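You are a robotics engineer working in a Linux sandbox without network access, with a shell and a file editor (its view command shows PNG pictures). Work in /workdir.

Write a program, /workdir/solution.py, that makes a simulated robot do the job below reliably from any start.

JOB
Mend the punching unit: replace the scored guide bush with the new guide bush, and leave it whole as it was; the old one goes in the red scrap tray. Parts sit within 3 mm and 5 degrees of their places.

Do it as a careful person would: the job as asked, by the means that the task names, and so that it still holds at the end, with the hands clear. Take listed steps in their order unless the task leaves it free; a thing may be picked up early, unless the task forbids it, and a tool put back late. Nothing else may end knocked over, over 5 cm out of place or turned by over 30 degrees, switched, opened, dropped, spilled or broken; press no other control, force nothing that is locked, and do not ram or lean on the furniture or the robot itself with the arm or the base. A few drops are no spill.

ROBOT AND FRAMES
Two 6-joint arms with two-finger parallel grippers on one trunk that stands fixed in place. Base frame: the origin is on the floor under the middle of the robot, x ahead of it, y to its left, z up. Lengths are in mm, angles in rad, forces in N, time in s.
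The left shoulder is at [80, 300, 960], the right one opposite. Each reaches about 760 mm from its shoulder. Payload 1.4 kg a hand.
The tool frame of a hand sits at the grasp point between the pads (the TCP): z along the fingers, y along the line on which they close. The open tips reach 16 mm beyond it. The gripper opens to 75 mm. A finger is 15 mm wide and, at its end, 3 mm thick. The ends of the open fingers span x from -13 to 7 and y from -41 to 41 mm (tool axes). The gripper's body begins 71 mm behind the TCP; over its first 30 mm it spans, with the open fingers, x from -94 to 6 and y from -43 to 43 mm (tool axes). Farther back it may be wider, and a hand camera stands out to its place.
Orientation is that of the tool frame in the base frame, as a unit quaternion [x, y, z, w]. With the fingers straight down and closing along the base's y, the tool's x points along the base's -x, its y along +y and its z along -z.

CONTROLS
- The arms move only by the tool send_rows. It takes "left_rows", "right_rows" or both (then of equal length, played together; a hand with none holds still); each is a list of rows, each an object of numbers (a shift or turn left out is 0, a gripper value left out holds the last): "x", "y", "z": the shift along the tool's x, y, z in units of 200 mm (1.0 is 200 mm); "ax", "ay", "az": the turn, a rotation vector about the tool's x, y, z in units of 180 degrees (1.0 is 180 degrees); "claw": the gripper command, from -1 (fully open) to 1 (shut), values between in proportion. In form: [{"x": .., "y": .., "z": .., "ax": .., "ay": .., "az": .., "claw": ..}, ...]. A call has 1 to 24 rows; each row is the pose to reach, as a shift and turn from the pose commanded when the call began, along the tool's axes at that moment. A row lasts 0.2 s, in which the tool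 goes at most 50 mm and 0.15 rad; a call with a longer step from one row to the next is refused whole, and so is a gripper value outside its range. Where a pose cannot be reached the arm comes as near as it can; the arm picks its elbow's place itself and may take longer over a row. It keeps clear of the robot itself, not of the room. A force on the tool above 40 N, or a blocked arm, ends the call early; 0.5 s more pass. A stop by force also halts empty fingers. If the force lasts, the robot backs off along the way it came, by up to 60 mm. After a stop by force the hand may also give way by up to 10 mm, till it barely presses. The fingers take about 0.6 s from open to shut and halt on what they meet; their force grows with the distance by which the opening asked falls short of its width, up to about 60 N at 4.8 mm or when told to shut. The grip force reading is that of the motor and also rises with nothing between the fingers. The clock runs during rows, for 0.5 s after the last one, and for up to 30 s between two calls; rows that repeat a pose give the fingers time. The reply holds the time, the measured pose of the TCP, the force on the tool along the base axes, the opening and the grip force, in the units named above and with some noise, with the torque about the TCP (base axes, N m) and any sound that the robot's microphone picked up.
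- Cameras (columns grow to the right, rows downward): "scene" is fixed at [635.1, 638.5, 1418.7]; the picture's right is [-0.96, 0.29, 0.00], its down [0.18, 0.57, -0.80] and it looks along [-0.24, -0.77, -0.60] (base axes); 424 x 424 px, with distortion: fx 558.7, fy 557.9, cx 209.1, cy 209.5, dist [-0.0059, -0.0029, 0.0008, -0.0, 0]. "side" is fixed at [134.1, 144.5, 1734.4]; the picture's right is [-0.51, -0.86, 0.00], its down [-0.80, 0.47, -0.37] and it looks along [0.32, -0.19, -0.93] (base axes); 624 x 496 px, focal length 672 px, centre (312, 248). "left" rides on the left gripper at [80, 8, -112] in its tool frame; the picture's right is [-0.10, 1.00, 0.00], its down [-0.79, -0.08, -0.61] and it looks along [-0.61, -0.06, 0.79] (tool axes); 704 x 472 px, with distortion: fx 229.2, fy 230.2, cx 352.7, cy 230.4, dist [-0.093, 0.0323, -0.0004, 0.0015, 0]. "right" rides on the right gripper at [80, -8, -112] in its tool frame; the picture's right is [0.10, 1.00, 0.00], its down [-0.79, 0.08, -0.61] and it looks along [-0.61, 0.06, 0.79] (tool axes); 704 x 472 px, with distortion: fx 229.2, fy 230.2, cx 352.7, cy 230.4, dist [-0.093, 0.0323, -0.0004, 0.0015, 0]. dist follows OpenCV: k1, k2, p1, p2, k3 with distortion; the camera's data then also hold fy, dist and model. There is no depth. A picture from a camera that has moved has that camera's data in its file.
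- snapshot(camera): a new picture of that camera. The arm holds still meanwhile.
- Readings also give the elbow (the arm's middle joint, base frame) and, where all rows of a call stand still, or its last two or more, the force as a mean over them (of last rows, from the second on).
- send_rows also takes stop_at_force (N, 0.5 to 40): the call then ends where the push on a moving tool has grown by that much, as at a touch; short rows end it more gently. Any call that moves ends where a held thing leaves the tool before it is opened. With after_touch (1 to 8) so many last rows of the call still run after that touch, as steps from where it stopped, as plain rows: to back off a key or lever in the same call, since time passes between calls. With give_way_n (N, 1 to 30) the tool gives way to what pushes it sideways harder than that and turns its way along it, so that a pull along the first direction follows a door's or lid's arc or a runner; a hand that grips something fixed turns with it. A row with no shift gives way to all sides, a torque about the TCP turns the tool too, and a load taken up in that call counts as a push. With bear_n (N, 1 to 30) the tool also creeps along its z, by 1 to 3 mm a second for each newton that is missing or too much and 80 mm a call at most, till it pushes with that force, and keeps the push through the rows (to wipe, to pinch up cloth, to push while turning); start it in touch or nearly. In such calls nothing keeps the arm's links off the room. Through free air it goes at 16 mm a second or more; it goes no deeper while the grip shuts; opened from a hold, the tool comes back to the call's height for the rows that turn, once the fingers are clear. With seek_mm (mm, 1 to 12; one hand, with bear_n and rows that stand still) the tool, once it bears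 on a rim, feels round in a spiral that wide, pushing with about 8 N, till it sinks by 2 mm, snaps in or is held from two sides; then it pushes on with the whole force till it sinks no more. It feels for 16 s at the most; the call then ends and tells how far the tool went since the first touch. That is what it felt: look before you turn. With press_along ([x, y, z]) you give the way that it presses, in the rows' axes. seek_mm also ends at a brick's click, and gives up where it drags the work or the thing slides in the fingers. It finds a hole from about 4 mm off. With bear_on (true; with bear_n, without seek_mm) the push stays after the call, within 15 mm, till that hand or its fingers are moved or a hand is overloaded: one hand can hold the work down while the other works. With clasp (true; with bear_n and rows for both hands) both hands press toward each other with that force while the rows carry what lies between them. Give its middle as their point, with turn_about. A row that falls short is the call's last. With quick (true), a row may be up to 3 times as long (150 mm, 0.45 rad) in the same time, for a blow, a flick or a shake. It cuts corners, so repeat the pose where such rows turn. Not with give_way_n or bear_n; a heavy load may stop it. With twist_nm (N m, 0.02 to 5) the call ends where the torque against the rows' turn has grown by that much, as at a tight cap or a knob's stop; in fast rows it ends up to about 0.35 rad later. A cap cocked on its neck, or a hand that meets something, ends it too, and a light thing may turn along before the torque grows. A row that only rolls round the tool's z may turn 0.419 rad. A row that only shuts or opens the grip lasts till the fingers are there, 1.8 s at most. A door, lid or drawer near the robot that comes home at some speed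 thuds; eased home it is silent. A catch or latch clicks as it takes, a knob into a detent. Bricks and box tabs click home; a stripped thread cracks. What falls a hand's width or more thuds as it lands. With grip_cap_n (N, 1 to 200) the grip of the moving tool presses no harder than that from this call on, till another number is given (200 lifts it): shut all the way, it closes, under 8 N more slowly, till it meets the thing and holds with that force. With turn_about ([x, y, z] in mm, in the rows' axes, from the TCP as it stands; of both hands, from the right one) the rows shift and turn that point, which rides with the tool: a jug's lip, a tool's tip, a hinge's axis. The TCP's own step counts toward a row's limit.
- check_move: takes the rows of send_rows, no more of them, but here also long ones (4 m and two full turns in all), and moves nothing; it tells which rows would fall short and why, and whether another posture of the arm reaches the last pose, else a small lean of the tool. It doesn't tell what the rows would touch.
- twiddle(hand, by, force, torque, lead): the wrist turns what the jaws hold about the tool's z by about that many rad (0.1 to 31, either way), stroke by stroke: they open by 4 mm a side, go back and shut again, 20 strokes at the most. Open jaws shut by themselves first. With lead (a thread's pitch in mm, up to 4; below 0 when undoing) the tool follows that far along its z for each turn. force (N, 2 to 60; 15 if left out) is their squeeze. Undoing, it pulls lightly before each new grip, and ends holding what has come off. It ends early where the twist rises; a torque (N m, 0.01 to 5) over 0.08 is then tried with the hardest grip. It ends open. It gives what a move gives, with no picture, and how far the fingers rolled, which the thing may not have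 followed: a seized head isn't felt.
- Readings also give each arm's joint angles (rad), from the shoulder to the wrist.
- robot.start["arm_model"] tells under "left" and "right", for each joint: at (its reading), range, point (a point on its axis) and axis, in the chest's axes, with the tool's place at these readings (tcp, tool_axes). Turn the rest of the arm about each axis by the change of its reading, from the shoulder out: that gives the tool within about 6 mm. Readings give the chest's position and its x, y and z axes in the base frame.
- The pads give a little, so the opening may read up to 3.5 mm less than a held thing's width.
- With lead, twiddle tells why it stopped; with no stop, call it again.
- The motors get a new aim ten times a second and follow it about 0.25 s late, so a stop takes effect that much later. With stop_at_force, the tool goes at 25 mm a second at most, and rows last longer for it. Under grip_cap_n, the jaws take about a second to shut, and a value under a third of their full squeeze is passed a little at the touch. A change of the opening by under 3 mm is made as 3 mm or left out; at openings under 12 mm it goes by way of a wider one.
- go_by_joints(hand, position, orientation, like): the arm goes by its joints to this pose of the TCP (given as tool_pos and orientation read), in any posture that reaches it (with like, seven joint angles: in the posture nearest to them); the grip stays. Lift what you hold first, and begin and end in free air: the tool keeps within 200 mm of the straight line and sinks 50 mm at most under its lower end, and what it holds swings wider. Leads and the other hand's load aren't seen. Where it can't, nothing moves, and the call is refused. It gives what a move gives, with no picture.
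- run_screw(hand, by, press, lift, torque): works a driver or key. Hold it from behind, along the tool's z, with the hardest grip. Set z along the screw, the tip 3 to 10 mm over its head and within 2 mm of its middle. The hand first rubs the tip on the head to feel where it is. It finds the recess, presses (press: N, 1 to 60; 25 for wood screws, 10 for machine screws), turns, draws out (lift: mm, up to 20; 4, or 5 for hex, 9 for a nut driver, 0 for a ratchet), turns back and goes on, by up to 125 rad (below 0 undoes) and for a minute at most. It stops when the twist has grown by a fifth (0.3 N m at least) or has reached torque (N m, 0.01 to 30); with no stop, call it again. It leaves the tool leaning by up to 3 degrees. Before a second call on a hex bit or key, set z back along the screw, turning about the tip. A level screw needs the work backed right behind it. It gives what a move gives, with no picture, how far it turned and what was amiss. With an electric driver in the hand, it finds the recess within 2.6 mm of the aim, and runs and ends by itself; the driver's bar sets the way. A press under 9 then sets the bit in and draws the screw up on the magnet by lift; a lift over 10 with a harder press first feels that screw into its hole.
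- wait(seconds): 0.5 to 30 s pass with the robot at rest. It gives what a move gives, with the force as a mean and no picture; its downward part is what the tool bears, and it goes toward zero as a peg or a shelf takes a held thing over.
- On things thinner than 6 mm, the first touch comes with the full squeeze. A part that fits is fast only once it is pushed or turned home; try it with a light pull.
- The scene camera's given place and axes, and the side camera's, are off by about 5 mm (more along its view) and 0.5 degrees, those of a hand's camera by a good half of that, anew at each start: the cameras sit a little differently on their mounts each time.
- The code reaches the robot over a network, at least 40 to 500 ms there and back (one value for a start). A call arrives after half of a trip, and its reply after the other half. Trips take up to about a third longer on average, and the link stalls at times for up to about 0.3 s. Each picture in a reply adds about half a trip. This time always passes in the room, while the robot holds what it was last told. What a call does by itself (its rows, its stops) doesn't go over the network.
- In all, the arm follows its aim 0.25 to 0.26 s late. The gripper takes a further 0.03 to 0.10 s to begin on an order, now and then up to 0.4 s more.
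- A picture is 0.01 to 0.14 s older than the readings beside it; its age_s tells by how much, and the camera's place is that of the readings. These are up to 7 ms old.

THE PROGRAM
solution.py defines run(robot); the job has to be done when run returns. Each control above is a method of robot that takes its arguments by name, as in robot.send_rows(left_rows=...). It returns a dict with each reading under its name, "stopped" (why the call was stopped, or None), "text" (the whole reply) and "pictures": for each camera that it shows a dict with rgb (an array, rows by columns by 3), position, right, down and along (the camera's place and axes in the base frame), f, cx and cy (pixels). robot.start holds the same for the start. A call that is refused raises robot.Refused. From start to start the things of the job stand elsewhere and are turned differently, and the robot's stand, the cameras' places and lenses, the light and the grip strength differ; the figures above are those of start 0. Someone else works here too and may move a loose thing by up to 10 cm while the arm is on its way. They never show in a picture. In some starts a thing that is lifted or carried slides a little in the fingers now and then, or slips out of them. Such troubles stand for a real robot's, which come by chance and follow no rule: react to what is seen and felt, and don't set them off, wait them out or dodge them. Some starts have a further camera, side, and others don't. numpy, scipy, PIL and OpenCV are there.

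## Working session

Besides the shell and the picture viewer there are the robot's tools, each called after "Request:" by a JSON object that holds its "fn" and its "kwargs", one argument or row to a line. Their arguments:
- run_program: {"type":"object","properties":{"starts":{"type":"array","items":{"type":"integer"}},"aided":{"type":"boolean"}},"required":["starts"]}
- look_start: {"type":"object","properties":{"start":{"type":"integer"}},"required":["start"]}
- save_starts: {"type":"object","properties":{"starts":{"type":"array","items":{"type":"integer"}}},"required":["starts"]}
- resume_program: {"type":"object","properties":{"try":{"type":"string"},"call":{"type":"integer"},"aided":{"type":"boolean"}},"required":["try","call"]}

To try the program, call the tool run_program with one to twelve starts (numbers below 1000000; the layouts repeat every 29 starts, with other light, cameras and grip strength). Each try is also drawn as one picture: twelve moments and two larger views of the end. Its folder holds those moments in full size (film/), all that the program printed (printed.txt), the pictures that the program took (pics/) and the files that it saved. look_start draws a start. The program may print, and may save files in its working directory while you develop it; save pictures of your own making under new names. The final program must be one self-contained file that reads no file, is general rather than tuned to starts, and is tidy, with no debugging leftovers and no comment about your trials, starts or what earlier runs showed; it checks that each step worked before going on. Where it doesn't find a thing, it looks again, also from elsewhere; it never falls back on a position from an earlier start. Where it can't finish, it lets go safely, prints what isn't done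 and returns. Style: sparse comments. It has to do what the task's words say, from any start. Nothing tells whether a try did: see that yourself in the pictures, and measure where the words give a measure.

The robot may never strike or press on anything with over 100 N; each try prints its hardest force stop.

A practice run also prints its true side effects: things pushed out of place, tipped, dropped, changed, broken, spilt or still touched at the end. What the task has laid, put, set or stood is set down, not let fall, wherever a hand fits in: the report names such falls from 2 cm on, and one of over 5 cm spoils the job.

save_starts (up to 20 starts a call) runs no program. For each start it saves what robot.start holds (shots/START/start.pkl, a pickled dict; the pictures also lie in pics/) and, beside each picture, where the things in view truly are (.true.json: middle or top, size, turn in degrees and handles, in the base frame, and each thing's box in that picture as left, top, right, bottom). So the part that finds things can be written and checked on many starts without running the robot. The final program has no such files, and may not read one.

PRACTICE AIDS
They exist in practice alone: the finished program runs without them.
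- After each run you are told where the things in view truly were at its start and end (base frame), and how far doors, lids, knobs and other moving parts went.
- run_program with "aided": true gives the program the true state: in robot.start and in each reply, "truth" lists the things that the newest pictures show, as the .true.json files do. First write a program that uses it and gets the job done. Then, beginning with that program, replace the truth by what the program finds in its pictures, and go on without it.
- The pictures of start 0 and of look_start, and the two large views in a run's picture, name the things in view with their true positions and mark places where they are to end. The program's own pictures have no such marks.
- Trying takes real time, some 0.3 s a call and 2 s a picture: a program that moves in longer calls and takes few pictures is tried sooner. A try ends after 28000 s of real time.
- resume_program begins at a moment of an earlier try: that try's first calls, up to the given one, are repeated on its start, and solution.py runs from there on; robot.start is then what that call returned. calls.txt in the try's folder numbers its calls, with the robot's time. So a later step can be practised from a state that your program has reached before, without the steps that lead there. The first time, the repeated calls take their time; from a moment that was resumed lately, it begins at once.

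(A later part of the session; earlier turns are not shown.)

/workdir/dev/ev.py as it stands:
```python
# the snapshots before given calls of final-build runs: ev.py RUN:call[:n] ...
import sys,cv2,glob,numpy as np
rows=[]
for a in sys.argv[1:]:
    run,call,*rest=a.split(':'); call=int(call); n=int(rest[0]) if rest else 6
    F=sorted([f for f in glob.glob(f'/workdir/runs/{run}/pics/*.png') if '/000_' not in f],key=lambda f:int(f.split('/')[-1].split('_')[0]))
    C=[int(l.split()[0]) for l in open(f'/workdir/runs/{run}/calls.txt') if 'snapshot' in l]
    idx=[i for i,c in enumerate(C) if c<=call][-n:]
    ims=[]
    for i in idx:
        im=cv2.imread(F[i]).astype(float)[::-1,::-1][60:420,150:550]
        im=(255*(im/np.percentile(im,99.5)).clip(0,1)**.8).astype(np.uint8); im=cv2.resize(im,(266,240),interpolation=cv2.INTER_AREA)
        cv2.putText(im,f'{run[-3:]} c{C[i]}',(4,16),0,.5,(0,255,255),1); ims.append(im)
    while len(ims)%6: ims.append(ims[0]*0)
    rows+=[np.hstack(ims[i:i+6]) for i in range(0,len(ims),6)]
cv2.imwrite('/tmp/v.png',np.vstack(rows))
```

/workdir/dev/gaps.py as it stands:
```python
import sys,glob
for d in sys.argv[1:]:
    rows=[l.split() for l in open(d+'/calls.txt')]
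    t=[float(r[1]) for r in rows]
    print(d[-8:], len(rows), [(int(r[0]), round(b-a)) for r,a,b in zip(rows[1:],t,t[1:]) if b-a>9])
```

Request:
{"fn": "run_program", "kwargs": {
  "starts": [180,181,182,183,184,185,186,187,188,189]
}}

```text
start 180: the program ran to its end; ended at 356 s after 281 calls; force stops 0; side effects: none; picture: runs/066_start180/film.png
truly, at the start (base frame, mm): guide bush middle [502.0, -300.0, 767.0], turned -93.0 degrees; stripper spring middle [483.0, -122.0, 849.0], turned -90.0 degrees; spring collar middle [483.0, -122.0, 871.0], turned -90.0 degrees; headed punch middle [483.0, -122.0, 838.0], turned -90.0 degrees; scored guide bush middle [483.0, -122.0, 811.0], turned -90.0 degrees; red scrap tray top [473.0, 100.0, 744.0], turned -90.0 degrees; blue plug gauge middle [425.0, 297.0, 773.0], turned -90.0 degrees; green plug gauge middle [449.0, 253.0, 773.0], turned -90.0 degrees; white plug gauge middle [473.0, 297.0, 773.0], turned -90.0 degrees; red plug gauge middle [497.0, 253.0, 773.0], turned -90.0 degrees; gauge block middle [473.0, 275.0, 751.0], turned -90.0 degrees; tool block middle [463.0, -215.0, 755.0], turned -90.0 degrees; yellow plug gauge middle [521.0, 297.0, 773.0], turned -90.0 degrees; punching unit frame middle [483.0, -66.0, 781.0], turned -90.0 degrees; stamped bracket middle [417.0, 470.0, 751.0], turned -90.0 degrees; scrap tray middle [473.0, 100.0, 754.0], turned -90.0 degrees
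truly, at the end (base frame, mm): guide bush middle [483.0, -122.0, 811.0], turned -73.0 degrees; stripper spring middle [482.0, -122.0, 849.0], turned -86.0 degrees; spring collar middle [482.0, -122.0, 871.0], turned -88.0 degrees; headed punch middle [483.0, -122.0, 838.0], turned -85.0 degrees; scored guide bush middle [441.0, 80.0, 771.0], turned -62.0 degrees; red scrap tray top [473.0, 100.0, 744.0], turned -90.0 degrees; tool block middle [462.0, -215.0, 755.0], turned -90.0 degrees; punching unit frame middle [483.0, -66.0, 781.0], turned -90.0 degrees; blue plug gauge middle [425.0, 297.0, 773.0], turned -90.0 degrees; green plug gauge middle [449.0, 253.0, 773.0], turned -90.0 degrees; white plug gauge middle [473.0, 297.0, 773.0], turned -90.0 degrees; red plug gauge middle [497.0, 253.0, 773.0], turned -90.0 degrees; gauge block middle [473.0, 275.0, 751.0], turned -90.0 degrees; leaflet middle [654.0, -194.0, 873.0], turned -92.0 degrees; yellow plug gauge middle [521.0, 297.0, 773.0], turned -90.0 degrees; stamped bracket middle [417.0, 470.0, 751.0], turned -90.0 degrees

start 181: the program ran to its end; ended at 502 s after 377 calls; force stops 0; side effects: none; picture: runs/066_start181/film.png
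truly, at the start (base frame, mm): guide bush middle [403.0, -129.0, 767.0], turned 112.0 degrees; stripper spring middle [483.0, -122.0, 849.0], turned -90.0 degrees; spring collar middle [483.0, -122.0, 871.0], turned -90.0 degrees; headed punch middle [483.0, -122.0, 838.0], turned -90.0 degrees; scored guide bush middle [483.0, -122.0, 811.0], turned -90.0 degrees; red scrap tray top [473.0, 100.0, 744.0], turned -90.0 degrees; tool block middle [463.0, -215.0, 755.0], turned -90.0 degrees; punching unit frame middle [483.0, -66.0, 781.0], turned -90.0 degrees; scrap tray middle [473.0, 100.0, 754.0], turned -90.0 degrees; green plug gauge middle [449.0, 253.0, 773.0], turned -90.0 degrees; blue plug gauge middle [425.0, 297.0, 773.0], turned -90.0 degrees; red plug gauge middle [497.0, 253.0, 773.0], turned -90.0 degrees; white plug gauge middle [473.0, 297.0, 773.0], turned -90.0 degrees; gauge block middle [473.0, 275.0, 751.0], turned -90.0 degrees; leaflet middle [662.0, -140.0, 873.0], turned -89.0 degrees; yellow plug gauge middle [521.0, 297.0, 773.0], turned -90.0 degrees
truly, at the end (base frame, mm): guide bush middle [483.0, -123.0, 811.0], turned 79.0 degrees; stripper spring middle [483.0, -122.0, 849.0], turned -87.0 degrees; spring collar middle [483.0, -123.0, 871.0], turned -87.0 degrees; headed punch middle [483.0, -123.0, 838.0], turned -90.0 degrees; scored guide bush middle [440.0, 82.0, 771.0], turned -65.0 degrees; red scrap tray top [473.0, 100.0, 744.0], turned -90.0 degrees; tool block middle [463.0, -215.0, 755.0], turned -90.0 degrees; punching unit frame middle [483.0, -67.0, 781.0], turned -90.0 degrees; blue plug gauge middle [425.0, 297.0, 773.0], turned -90.0 degrees; green plug gauge middle [449.0, 253.0, 773.0], turned -90.0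 degrees; white plug gauge middle [473.0, 297.0, 773.0], turned -90.0 degrees; red plug gauge middle [497.0, 253.0, 773.0], turned -90.0 degrees; gauge block middle [473.0, 275.0, 751.0], turned -90.0 degrees; yellow plug gauge middle [521.0, 297.0, 773.0], turned -90.0 degrees; leaflet middle [662.0, -140.0, 873.0], turned -89.0 degrees; stamped bracket middle [417.0, 470.0, 751.0], turned -90.0 degrees

start 182: the program ran to its end; ended at 417 s after 289 calls; force stops 0; side effects: none; picture: runs/066_start182/film.png
truly, at the start (base frame, mm): guide bush middle [414.0, -153.0, 767.0], turned -161.0 degrees; stripper spring middle [483.0, -122.0, 849.0], turned -90.0 degrees; spring collar middle [483.0, -122.0, 871.0], turned -90.0 degrees; headed punch middle [483.0, -122.0, 838.0], turned -90.0 degrees; scored guide bush middle [483.0, -122.0, 811.0], turned -90.0 degrees; red scrap tray top [473.0, 100.0, 744.0], turned -90.0 degrees; blue plug gauge middle [425.0, 297.0, 773.0], turned -90.0 degrees; green plug gauge middle [449.0, 253.0, 773.0], turned -90.0 degrees; white plug gauge middle [473.0, 297.0, 773.0], turned -90.0 degrees; red plug gauge middle [497.0, 253.0, 773.0], turned -90.0 degrees; gauge block middle [473.0, 275.0, 751.0], turned -90.0 degrees; yellow plug gauge middle [521.0, 297.0, 773.0], turned -90.0 degrees; tool block middle [463.0, -215.0, 755.0], turned -90.0 degrees; punching unit frame middle [483.0, -66.0, 781.0], turned -90.0 degrees; stamped bracket middle [417.0, 470.0, 751.0], turned -90.0 degrees; scrap tray middle [473.0, 100.0, 754.0], turned -90.0 degrees
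truly, at the end (base frame, mm): guide bush middle [483.0, -122.0, 811.0], turned -161.0 degrees; stripper spring middle [482.0, -122.0, 849.0], turned -87.0 degrees; spring collar middle [482.0, -122.0, 871.0], turned -85.0 degrees; headed punch middle [482.0, -122.0, 838.0], turned -93.0 degrees; scored guide bush middle [443.0, 81.0, 771.0], turned -62.0 degrees; red scrap tray top [473.0, 100.0, 744.0], turned -90.0 degrees; tool block middle [462.0, -215.0, 755.0], turned -90.0 degrees; punching unit frame middle [483.0, -67.0, 781.0], turned -90.0 degrees; blue plug gauge middle [425.0, 297.0, 773.0], turned -90.0 degrees; green plug gauge middle [449.0, 253.0, 773.0], turned -90.0 degrees; white plug gauge middle [473.0, 297.0, 773.0], turned -90.0 degrees; red plug gauge middle [497.0, 253.0, 773.0], turned -90.0 degrees; gauge block middle [473.0, 275.0, 751.0], turned -90.0 degrees; yellow plug gauge middle [521.0, 297.0, 773.0], turned -90.0 degrees; stamped bracket middle [417.0, 470.0, 751.0], turned -90.0 degrees; leaflet middle [680.0, -83.0, 873.0], turned -94.0 degrees

start 183: the program ran to its end; ended at 423 s after 289 calls; force stops 0; side effects: none; picture: runs/066_start183/film.png
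truly, at the start (base frame, mm): guide bush middle [325.0, -394.0, 767.0], turned -119.0 degrees; stripper spring middle [362.0, -463.0, 849.0], turned -135.0 degrees; spring collar middle [362.0, -463.0, 871.0], turned -135.0 degrees; headed punch middle [362.0, -463.0, 838.0], turned -135.0 degrees; scored guide bush middle [362.0, -463.0, 811.0], turned -135.0 degrees; red scrap tray top [511.0, -299.0, 744.0], turned -135.0 degrees; tool block middle [282.0, -515.0, 755.0], turned -135.0 degrees; punching unit frame middle [401.0, -424.0, 781.0], turned -135.0 degrees; leaflet middle [526.0, -549.0, 873.0], turned -135.0 degrees
truly, at the end (base frame, mm): guide bush middle [361.0, -463.0, 811.0], turned -129.0 degrees; stripper spring middle [361.0, -463.0, 849.0], turned -136.0 degrees; spring collar middle [361.0, -462.0, 871.0], turned -134.0 degrees; headed punch middle [361.0, -463.0, 838.0], turned -138.0 degrees; scored guide bush middle [477.0, -291.0, 771.0], turned -104.0 degrees; red scrap tray top [511.0, -299.0, 744.0], turned -135.0 degrees; punching unit frame middle [401.0, -424.0, 781.0], turned -135.0 degrees; tool block middle [282.0, -514.0, 755.0], turned -135.0 degrees; leaflet middle [526.0, -549.0, 873.0], turned -135.0 degrees; scrap tray middle [511.0, -299.0, 754.0], turned -135.0 degrees

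start 184: the program ran to its end; ended at 466 s after 300 calls; force stops 0; side effects: none; picture: runs/066_start184/film.png
truly, at the start (base frame, mm): guide bush middle [536.0, -300.0, 767.0], turned 30.0 degrees; stripper spring middle [483.0, -122.0, 849.0], turned -90.0 degrees; spring collar middle [483.0, -122.0, 871.0], turned -90.0 degrees; headed punch middle [483.0, -122.0, 838.0], turned -90.0 degrees; scored guide bush middle [483.0, -122.0, 811.0], turned -90.0 degrees; red scrap tray top [473.0, 100.0, 744.0], turned -90.0 degrees; blue plug gauge middle [425.0, 297.0, 773.0], turned -90.0 degrees; green plug gauge middle [449.0, 253.0, 773.0], turned -90.0 degrees; white plug gauge middle [473.0, 297.0, 773.0], turned -90.0 degrees; tool block middle [463.0, -215.0, 755.0], turned -90.0 degrees; red plug gauge middle [497.0, 253.0, 773.0], turned -90.0 degrees; gauge block middle [473.0, 275.0, 751.0], turned -90.0 degrees; yellow plug gauge middle [521.0, 297.0, 773.0], turned -90.0 degrees; punching unit frame middle [483.0, -66.0, 781.0], turned -90.0 degrees; stamped bracket middle [417.0, 470.0, 751.0], turned -90.0 degrees; scrap tray middle [473.0, 100.0, 754.0], turned -90.0 degrees
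truly, at the end (base frame, mm): guide bush middle [483.0, -122.0, 811.0], turned 54.0 degrees; stripper spring middle [482.0, -122.0, 849.0], turned -89.0 degrees; spring collar middle [481.0, -121.0, 871.0], turned -89.0 degrees; headed punch middle [482.0, -122.0, 838.0], turned -92.0 degrees; scored guide bush middle [440.0, 84.0, 771.0], turned -66.0 degrees; red scrap tray top [473.0, 100.0, 744.0], turned -90.0 degrees; tool block middle [463.0, -215.0, 755.0], turned -90.0 degrees; punching unit frame middle [483.0, -66.0, 781.0], turned -90.0 degrees; blue plug gauge middle [425.0, 297.0, 773.0], turned -90.0 degrees; green plug gauge middle [449.0, 253.0, 773.0], turned -90.0 degrees; white plug gauge middle [473.0, 297.0, 773.0], turned -90.0 degrees; red plug gauge middle [497.0, 253.0, 773.0], turned -90.0 degrees; gauge block middle [473.0, 275.0, 751.0], turned -90.0 degrees; yellow plug gauge middle [521.0, 297.0, 773.0], turned -90.0 degrees; stamped bracket middle [417.0, 470.0, 751.0], turned -90.0 degrees; scrap tray middle [473.0, 100.0, 754.0], turned -90.0 degrees

start 185: the program ran to its end; ended at 355 s after 289 calls; force stops 0; side effects: none; picture: runs/066_start185/film.png
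truly, at the start (base frame, mm): guide bush middle [407.0, -126.0, 767.0], turned 147.0 degrees; stripper spring middle [483.0, -122.0, 849.0], turned -90.0 degrees; spring collar middle [483.0, -122.0, 871.0], turned -90.0 degrees; headed punch middle [483.0, -122.0, 838.0], turned -90.0 degrees; scored guide bush middle [483.0, -122.0, 811.0], turned -90.0 degrees; red scrap tray top [473.0, 100.0, 744.0], turned -90.0 degrees; tool block middle [463.0, -215.0, 755.0], turned -90.0 degrees; scrap tray middle [473.0, 100.0, 754.0], turned -90.0 degrees; green plug gauge middle [449.0, 253.0, 773.0], turned -90.0 degrees; punching unit frame middle [483.0, -66.0, 781.0], turned -90.0 degrees; blue plug gauge middle [425.0, 297.0, 773.0], turned -90.0 degrees; red plug gauge middle [497.0, 253.0, 773.0], turned -90.0 degrees; white plug gauge middle [473.0, 297.0, 773.0], turned -90.0 degrees; gauge block middle [473.0, 275.0, 751.0], turned -90.0 degrees; yellow plug gauge middle [521.0, 297.0, 773.0], turned -90.0 degrees; leaflet middle [677.0, -186.0, 873.0], turned -84.0 degrees
truly, at the end (base frame, mm): guide bush middle [483.0, -122.0, 811.0], turned 145.0 degrees; stripper spring middle [482.0, -122.0, 849.0], turned -85.0 degrees; spring collar middle [482.0, -122.0, 871.0], turned -89.0 degrees; headed punch middle [482.0, -122.0, 838.0], turned -91.0 degrees; scored guide bush middle [441.0, 80.0, 771.0], turned -60.0 degrees; red scrap tray top [473.0, 100.0, 744.0], turned -90.0 degrees; tool block middle [463.0, -215.0, 755.0], turned -90.0 degrees; blue plug gauge middle [425.0, 297.0, 773.0], turned -90.0 degrees; punching unit frame middle [483.0, -67.0, 781.0], turned -90.0 degrees; green plug gauge middle [449.0, 253.0, 773.0], turned -90.0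 degrees; white plug gauge middle [473.0, 297.0, 773.0], turned -90.0 degrees; red plug gauge middle [497.0, 253.0, 773.0], turned -90.0 degrees; gauge block middle [473.0, 275.0, 751.0], turned -90.0 degrees; yellow plug gauge middle [521.0, 297.0, 773.0], turned -90.0 degrees; stamped bracket middle [417.0, 470.0, 751.0], turned -90.0 degrees; leaflet middle [677.0, -186.0, 873.0], turned -84.0 degrees

start 186: the program ran to its end; ended at 516 s after 297 calls; force stops 0; side effects: none; picture: runs/066_start186/film.png
truly, at the start (base frame, mm): guide bush middle [442.0, -291.0, 767.0], turned -108.0 degrees; stripper spring middle [483.0, -122.0, 849.0], turned -90.0 degrees; spring collar middle [483.0, -122.0, 871.0], turned -90.0 degrees; headed punch middle [483.0, -122.0, 838.0], turned -90.0 degrees; scored guide bush middle [483.0, -122.0, 811.0], turned -90.0 degrees; red scrap tray top [473.0, 100.0, 744.0], turned -90.0 degrees; tool block middle [463.0, -215.0, 755.0], turned -90.0 degrees; scrap tray middle [473.0, 100.0, 754.0], turned -90.0 degrees; punching unit frame middle [483.0, -66.0, 781.0], turned -90.0 degrees; green plug gauge middle [449.0, 253.0, 773.0], turned -90.0 degrees; blue plug gauge middle [425.0, 297.0, 773.0], turned -90.0 degrees; red plug gauge middle [497.0, 253.0, 773.0], turned -90.0 degrees; white plug gauge middle [473.0, 297.0, 773.0], turned -90.0 degrees; gauge block middle [473.0, 275.0, 751.0], turned -90.0 degrees; yellow plug gauge middle [521.0, 297.0, 773.0], turned -90.0 degrees; leaflet middle [681.0, -161.0, 873.0], turned -87.0 degrees
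truly, at the end (base frame, mm): guide bush middle [483.0, -121.0, 811.0], turned -75.0 degrees; stripper spring middle [483.0, -122.0, 849.0], turned -86.0 degrees; spring collar middle [482.0, -121.0, 871.0], turned -39.0 degrees; headed punch middle [483.0, -121.0, 838.0], turned -43.0 degrees; scored guide bush middle [442.0, 82.0, 771.0], turned -61.0 degrees; red scrap tray top [473.0, 100.0, 744.0], turned -90.0 degrees; tool block middle [462.0, -215.0, 755.0], turned -90.0 degrees; blue plug gauge middle [425.0, 297.0, 773.0], turned -90.0 degrees; punching unit frame middle [483.0, -66.0, 781.0], turned -90.0 degrees; green plug gauge middle [449.0, 253.0, 773.0], turned -90.0 degrees; white plug gauge middle [473.0, 297.0, 773.0], turned -90.0 degrees; red plug gauge middle [497.0, 253.0, 773.0], turned -90.0 degrees; gauge block middle [473.0, 275.0, 751.0], turned -90.0 degrees; yellow plug gauge middle [521.0, 297.0, 773.0], turned -90.0 degrees; stamped bracket middle [417.0, 470.0, 751.0], turned -90.0 degrees; leaflet middle [681.0, -161.0, 873.0], turned -87.0 degrees

start 187: the program ran to its end; ended at 441 s after 324 calls; force stops 0; side effects: none; picture: runs/066_start187/film.png
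truly, at the start (base frame, mm): guide bush middle [460.0, -297.0, 767.0], turned 131.0 degrees; stripper spring middle [483.0, -122.0, 849.0], turned -90.0 degrees; spring collar middle [483.0, -122.0, 871.0], turned -90.0 degrees; headed punch middle [483.0, -122.0, 838.0], turned -90.0 degrees; scored guide bush middle [483.0, -122.0, 811.0], turned -90.0 degrees; red scrap tray top [473.0, 100.0, 744.0], turned -90.0 degrees; blue plug gauge middle [425.0, 297.0, 773.0], turned -90.0 degrees; green plug gauge middle [449.0, 253.0, 773.0], turned -90.0 degrees; white plug gauge middle [473.0, 297.0, 773.0], turned -90.0 degrees; red plug gauge middle [497.0, 253.0, 773.0], turned -90.0 degrees; gauge block middle [473.0, 275.0, 751.0], turned -90.0 degrees; tool block middle [463.0, -215.0, 755.0], turned -90.0 degrees; yellow plug gauge middle [521.0, 297.0, 773.0], turned -90.0 degrees; stamped bracket middle [417.0, 470.0, 751.0], turned -90.0 degrees; punching unit frame middle [483.0, -66.0, 781.0], turned -90.0 degrees; scrap tray middle [473.0, 100.0, 754.0], turned -90.0 degrees
truly, at the end (base frame, mm): guide bush middle [482.0, -123.0, 811.0], turned 162.0 degrees; stripper spring middle [482.0, -123.0, 850.0], turned -86.0 degrees; spring collar middle [482.0, -123.0, 872.0], turned -88.0 degrees; headed punch middle [482.0, -123.0, 839.0], turned -94.0 degrees; scored guide bush middle [442.0, 79.0, 771.0], turned -67.0 degrees; red scrap tray top [473.0, 100.0, 744.0], turned -90.0 degrees; tool block middle [463.0, -215.0, 755.0], turned -90.0 degrees; punching unit frame middle [483.0, -67.0, 781.0], turned -90.0 degrees; blue plug gauge middle [425.0, 297.0, 773.0], turned -90.0 degrees; green plug gauge middle [449.0, 253.0, 773.0], turned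 -90.0 degrees; white plug gauge middle [473.0, 297.0, 773.0], turned -90.0 degrees; red plug gauge middle [497.0, 253.0, 773.0], turned -90.0 degrees; gauge block middle [473.0, 275.0, 751.0], turned -90.0 degrees; yellow plug gauge middle [521.0, 297.0, 773.0], turned -90.0 degrees; leaflet middle [660.0, -195.0, 873.0], turned -85.0 degrees; stamped bracket middle [417.0, 470.0, 751.0], turned -90.0 degrees

start 188: the program ran to its end; ended at 480 s after 329 calls; force stops 0; side effects: none; picture: runs/066_start188/film.png
truly, at the start (base frame, mm): guide bush middle [469.0, -313.0, 767.0], turned -11.0 degrees; stripper spring middle [483.0, -122.0, 849.0], turned -90.0 degrees; spring collar middle [483.0, -122.0, 871.0], turned -90.0 degrees; headed punch middle [483.0, -122.0, 838.0], turned -90.0 degrees; scored guide bush middle [483.0, -122.0, 811.0], turned -90.0 degrees; red scrap tray top [473.0, 100.0, 744.0], turned -90.0 degrees; tool block middle [463.0, -215.0, 755.0], turned -90.0 degrees; scrap tray middle [473.0, 100.0, 754.0], turned -90.0 degrees; punching unit frame middle [483.0, -66.0, 781.0], turned -90.0 degrees; green plug gauge middle [449.0, 253.0, 773.0], turned -90.0 degrees; blue plug gauge middle [425.0, 297.0, 773.0], turned -90.0 degrees; red plug gauge middle [497.0, 253.0, 773.0], turned -90.0 degrees; white plug gauge middle [473.0, 297.0, 773.0], turned -90.0 degrees; gauge block middle [473.0, 275.0, 751.0], turned -90.0 degrees; yellow plug gauge middle [521.0, 297.0, 773.0], turned -90.0 degrees; leaflet middle [696.0, -123.0, 873.0], turned -92.0 degrees
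truly, at the end (base frame, mm): guide bush middle [483.0, -122.0, 811.0], turned 7.0 degrees; stripper spring middle [483.0, -122.0, 849.0], turned -87.0 degrees; spring collar middle [482.0, -122.0, 871.0], turned -87.0 degrees; headed punch middle [483.0, -122.0, 838.0], turned -91.0 degrees; scored guide bush middle [443.0, 79.0, 771.0], turned -66.0 degrees; red scrap tray top [473.0, 100.0, 744.0], turned -90.0 degrees; tool block middle [463.0, -215.0, 755.0], turned -90.0 degrees; blue plug gauge middle [425.0, 297.0, 773.0], turned -90.0 degrees; punching unit frame middle [483.0, -66.0, 781.0], turned -90.0 degrees; green plug gauge middle [449.0, 253.0, 773.0], turned -90.0 degrees; white plug gauge middle [473.0, 297.0, 773.0], turned -90.0 degrees; red plug gauge middle [497.0, 253.0, 773.0], turned -90.0 degrees; gauge block middle [473.0, 275.0, 751.0], turned -90.0 degrees; yellow plug gauge middle [521.0, 297.0, 773.0], turned -90.0 degrees; stamped bracket middle [417.0, 470.0, 751.0], turned -90.0 degrees; leaflet middle [696.0, -123.0, 873.0], turned -92.0 degrees

start 189: the program ran to its end; ended at 465 s after 350 calls; force stops 0; side effects: none; picture: runs/066_start189/film.png
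truly, at the start (base frame, mm): guide bush middle [420.0, -312.0, 767.0], turned 18.0 degrees; stripper spring middle [483.0, -122.0, 849.0], turned -90.0 degrees; spring collar middle [483.0, -122.0, 871.0], turned -90.0 degrees; headed punch middle [483.0, -122.0, 838.0], turned -90.0 degrees; scored guide bush middle [483.0, -122.0, 811.0], turned -90.0 degrees; red scrap tray top [473.0, 100.0, 744.0], turned -90.0 degrees; tool block middle [463.0, -215.0, 755.0], turned -90.0 degrees; scrap tray middle [473.0, 100.0, 754.0], turned -90.0 degrees; punching unit frame middle [483.0, -66.0, 781.0], turned -90.0 degrees; green plug gauge middle [449.0, 253.0, 773.0], turned -90.0 degrees; blue plug gauge middle [425.0, 297.0, 773.0], turned -90.0 degrees; red plug gauge middle [497.0, 253.0, 773.0], turned -90.0 degrees; white plug gauge middle [473.0, 297.0, 773.0], turned -90.0 degrees; gauge block middle [473.0, 275.0, 751.0], turned -90.0 degrees; yellow plug gauge middle [521.0, 297.0, 773.0], turned -90.0 degrees; leaflet middle [663.0, -85.0, 873.0], turned -88.0 degrees
truly, at the end (base frame, mm): guide bush middle [482.0, -122.0, 811.0], turned 44.0 degrees; stripper spring middle [482.0, -123.0, 849.0], turned -90.0 degrees; spring collar middle [481.0, -122.0, 871.0], turned -88.0 degrees; headed punch middle [482.0, -122.0, 838.0], turned -88.0 degrees; scored guide bush middle [442.0, 81.0, 771.0], turned -67.0 degrees; red scrap tray top [473.0, 100.0, 744.0], turned -90.0 degrees; tool block middle [463.0, -215.0, 755.0], turned -90.0 degrees; blue plug gauge middle [425.0, 297.0, 773.0], turned -90.0 degrees; punching unit frame middle [483.0, -67.0, 781.0], turned -90.0 degrees; green plug gauge middle [449.0, 253.0, 773.0], turned -90.0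 degrees; white plug gauge middle [473.0, 297.0, 773.0], turned -90.0 degrees; red plug gauge middle [497.0, 253.0, 773.0], turned -90.0 degrees; gauge block middle [473.0, 275.0, 751.0], turned -90.0 degrees; yellow plug gauge middle [521.0, 297.0, 773.0], turned -90.0 degrees; stamped bracket middle [417.0, 470.0, 751.0], turned -90.0 degrees; leaflet middle [663.0, -85.0, 873.0], turned -88.0 degrees
```

```bash
cd /workdir && cmp solution.py runs/066_start189/solution.py && echo "same file" && cp solution.py dev/old/fallback_066.py; cat runs/066*/printed.txt; python3 dev/gaps.py runs/066*; grep -c "open(\|pickle\|truth\|#D" solution.py
```

```text
same file
start180 281 [(7, 10)]
start181 377 [(4, 10), (5, 12), (147, 26)]
start182 289 [(4, 10), (5, 11), (7, 9)]
start183 289 [(4, 14), (5, 23), (7, 10)]
start184 300 [(5, 11)]
start185 289 [(4, 10), (5, 11)]
start186 297 [(4, 10), (5, 11), (7, 10), (31, 31)]
start187 324 [(5, 12), (7, 9)]
start188 329 [(5, 10)]
start189 350 [(5, 10)]
0
```

View /workdir/runs/066_start186/film.png

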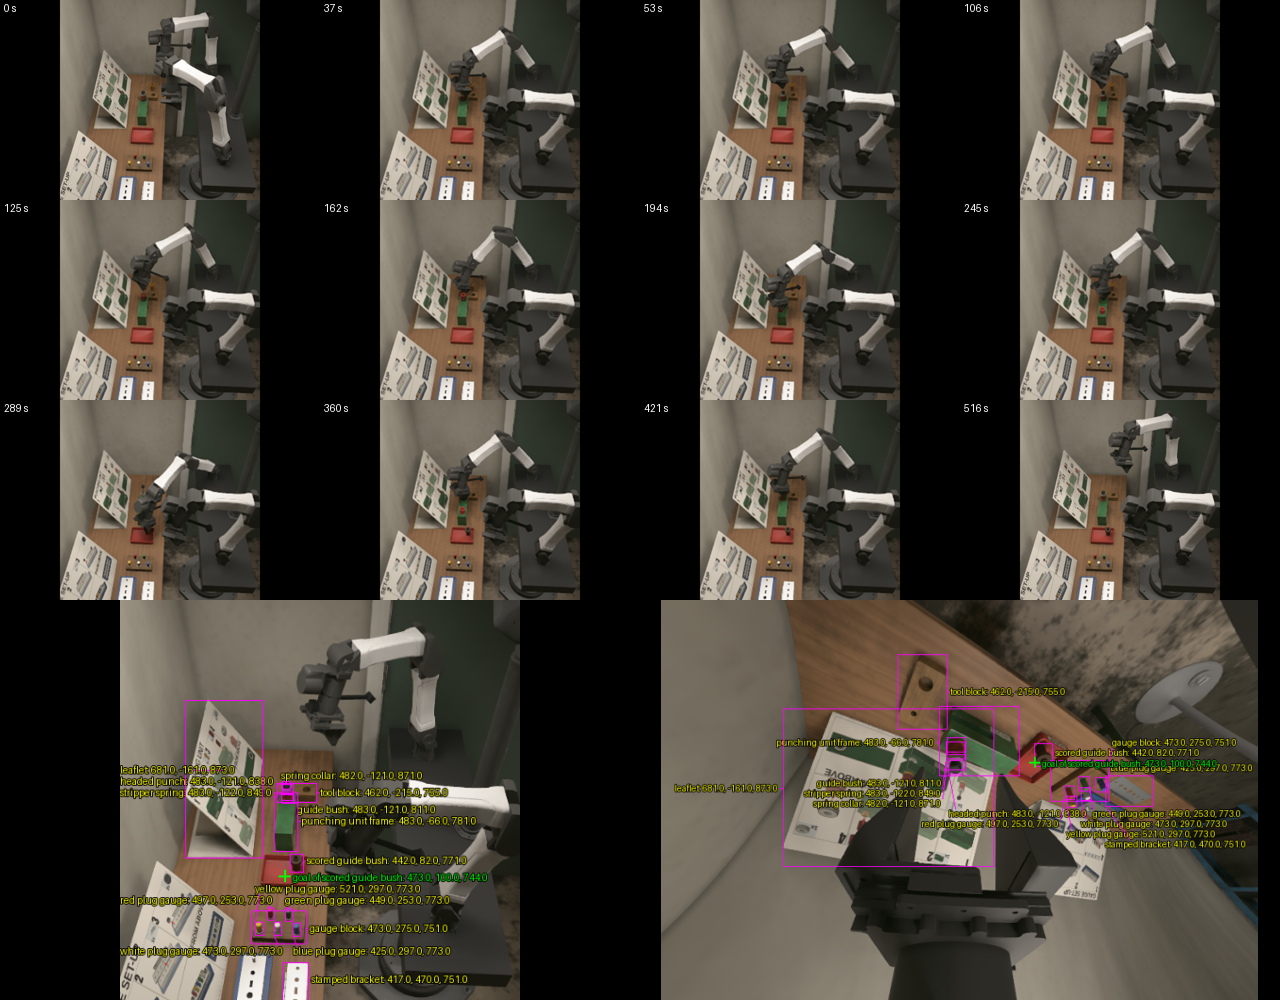

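```bash
cd /workdir && python3 dev/ev.py 066_start181:147:12 066_start186:31
```

```text
(no output)
```

View /tmp/v.png

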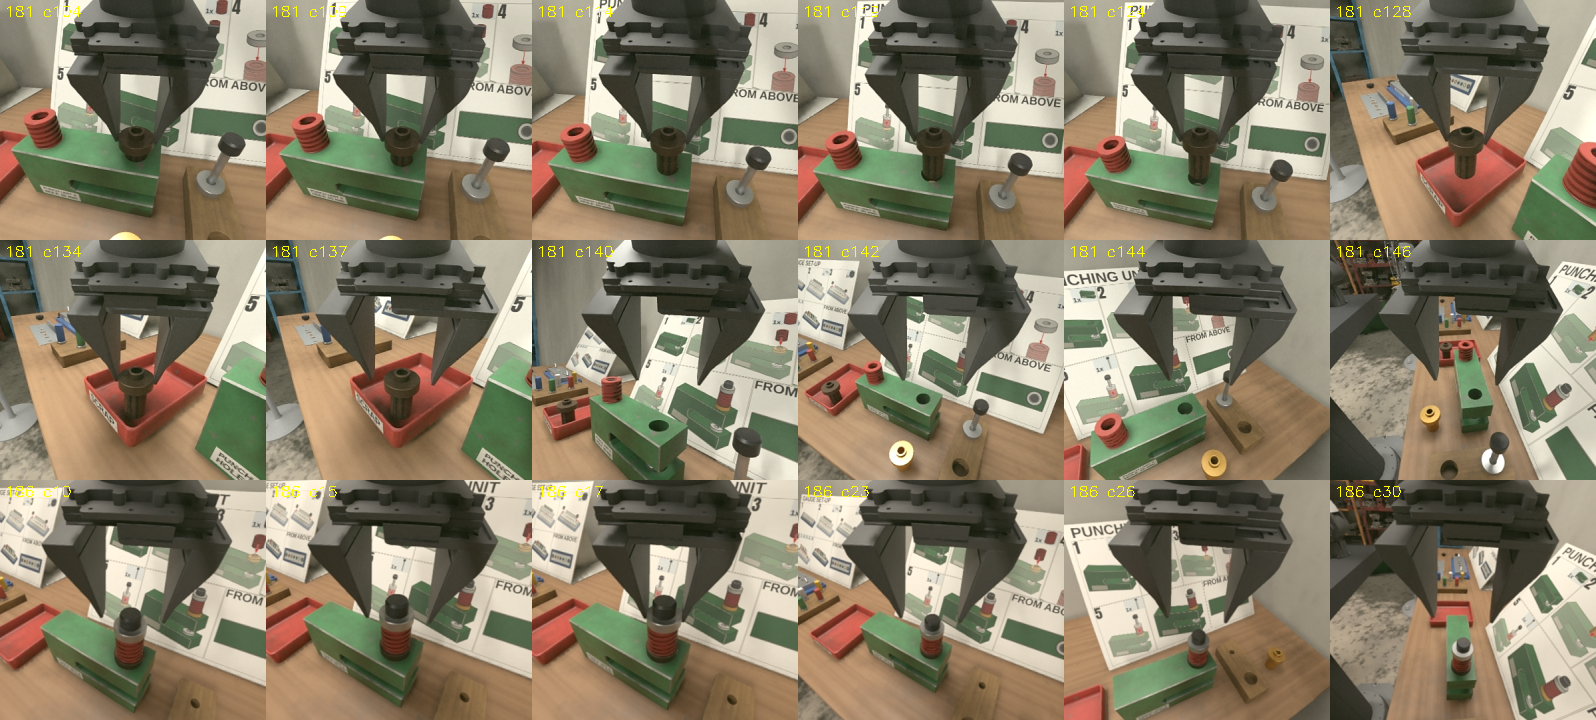

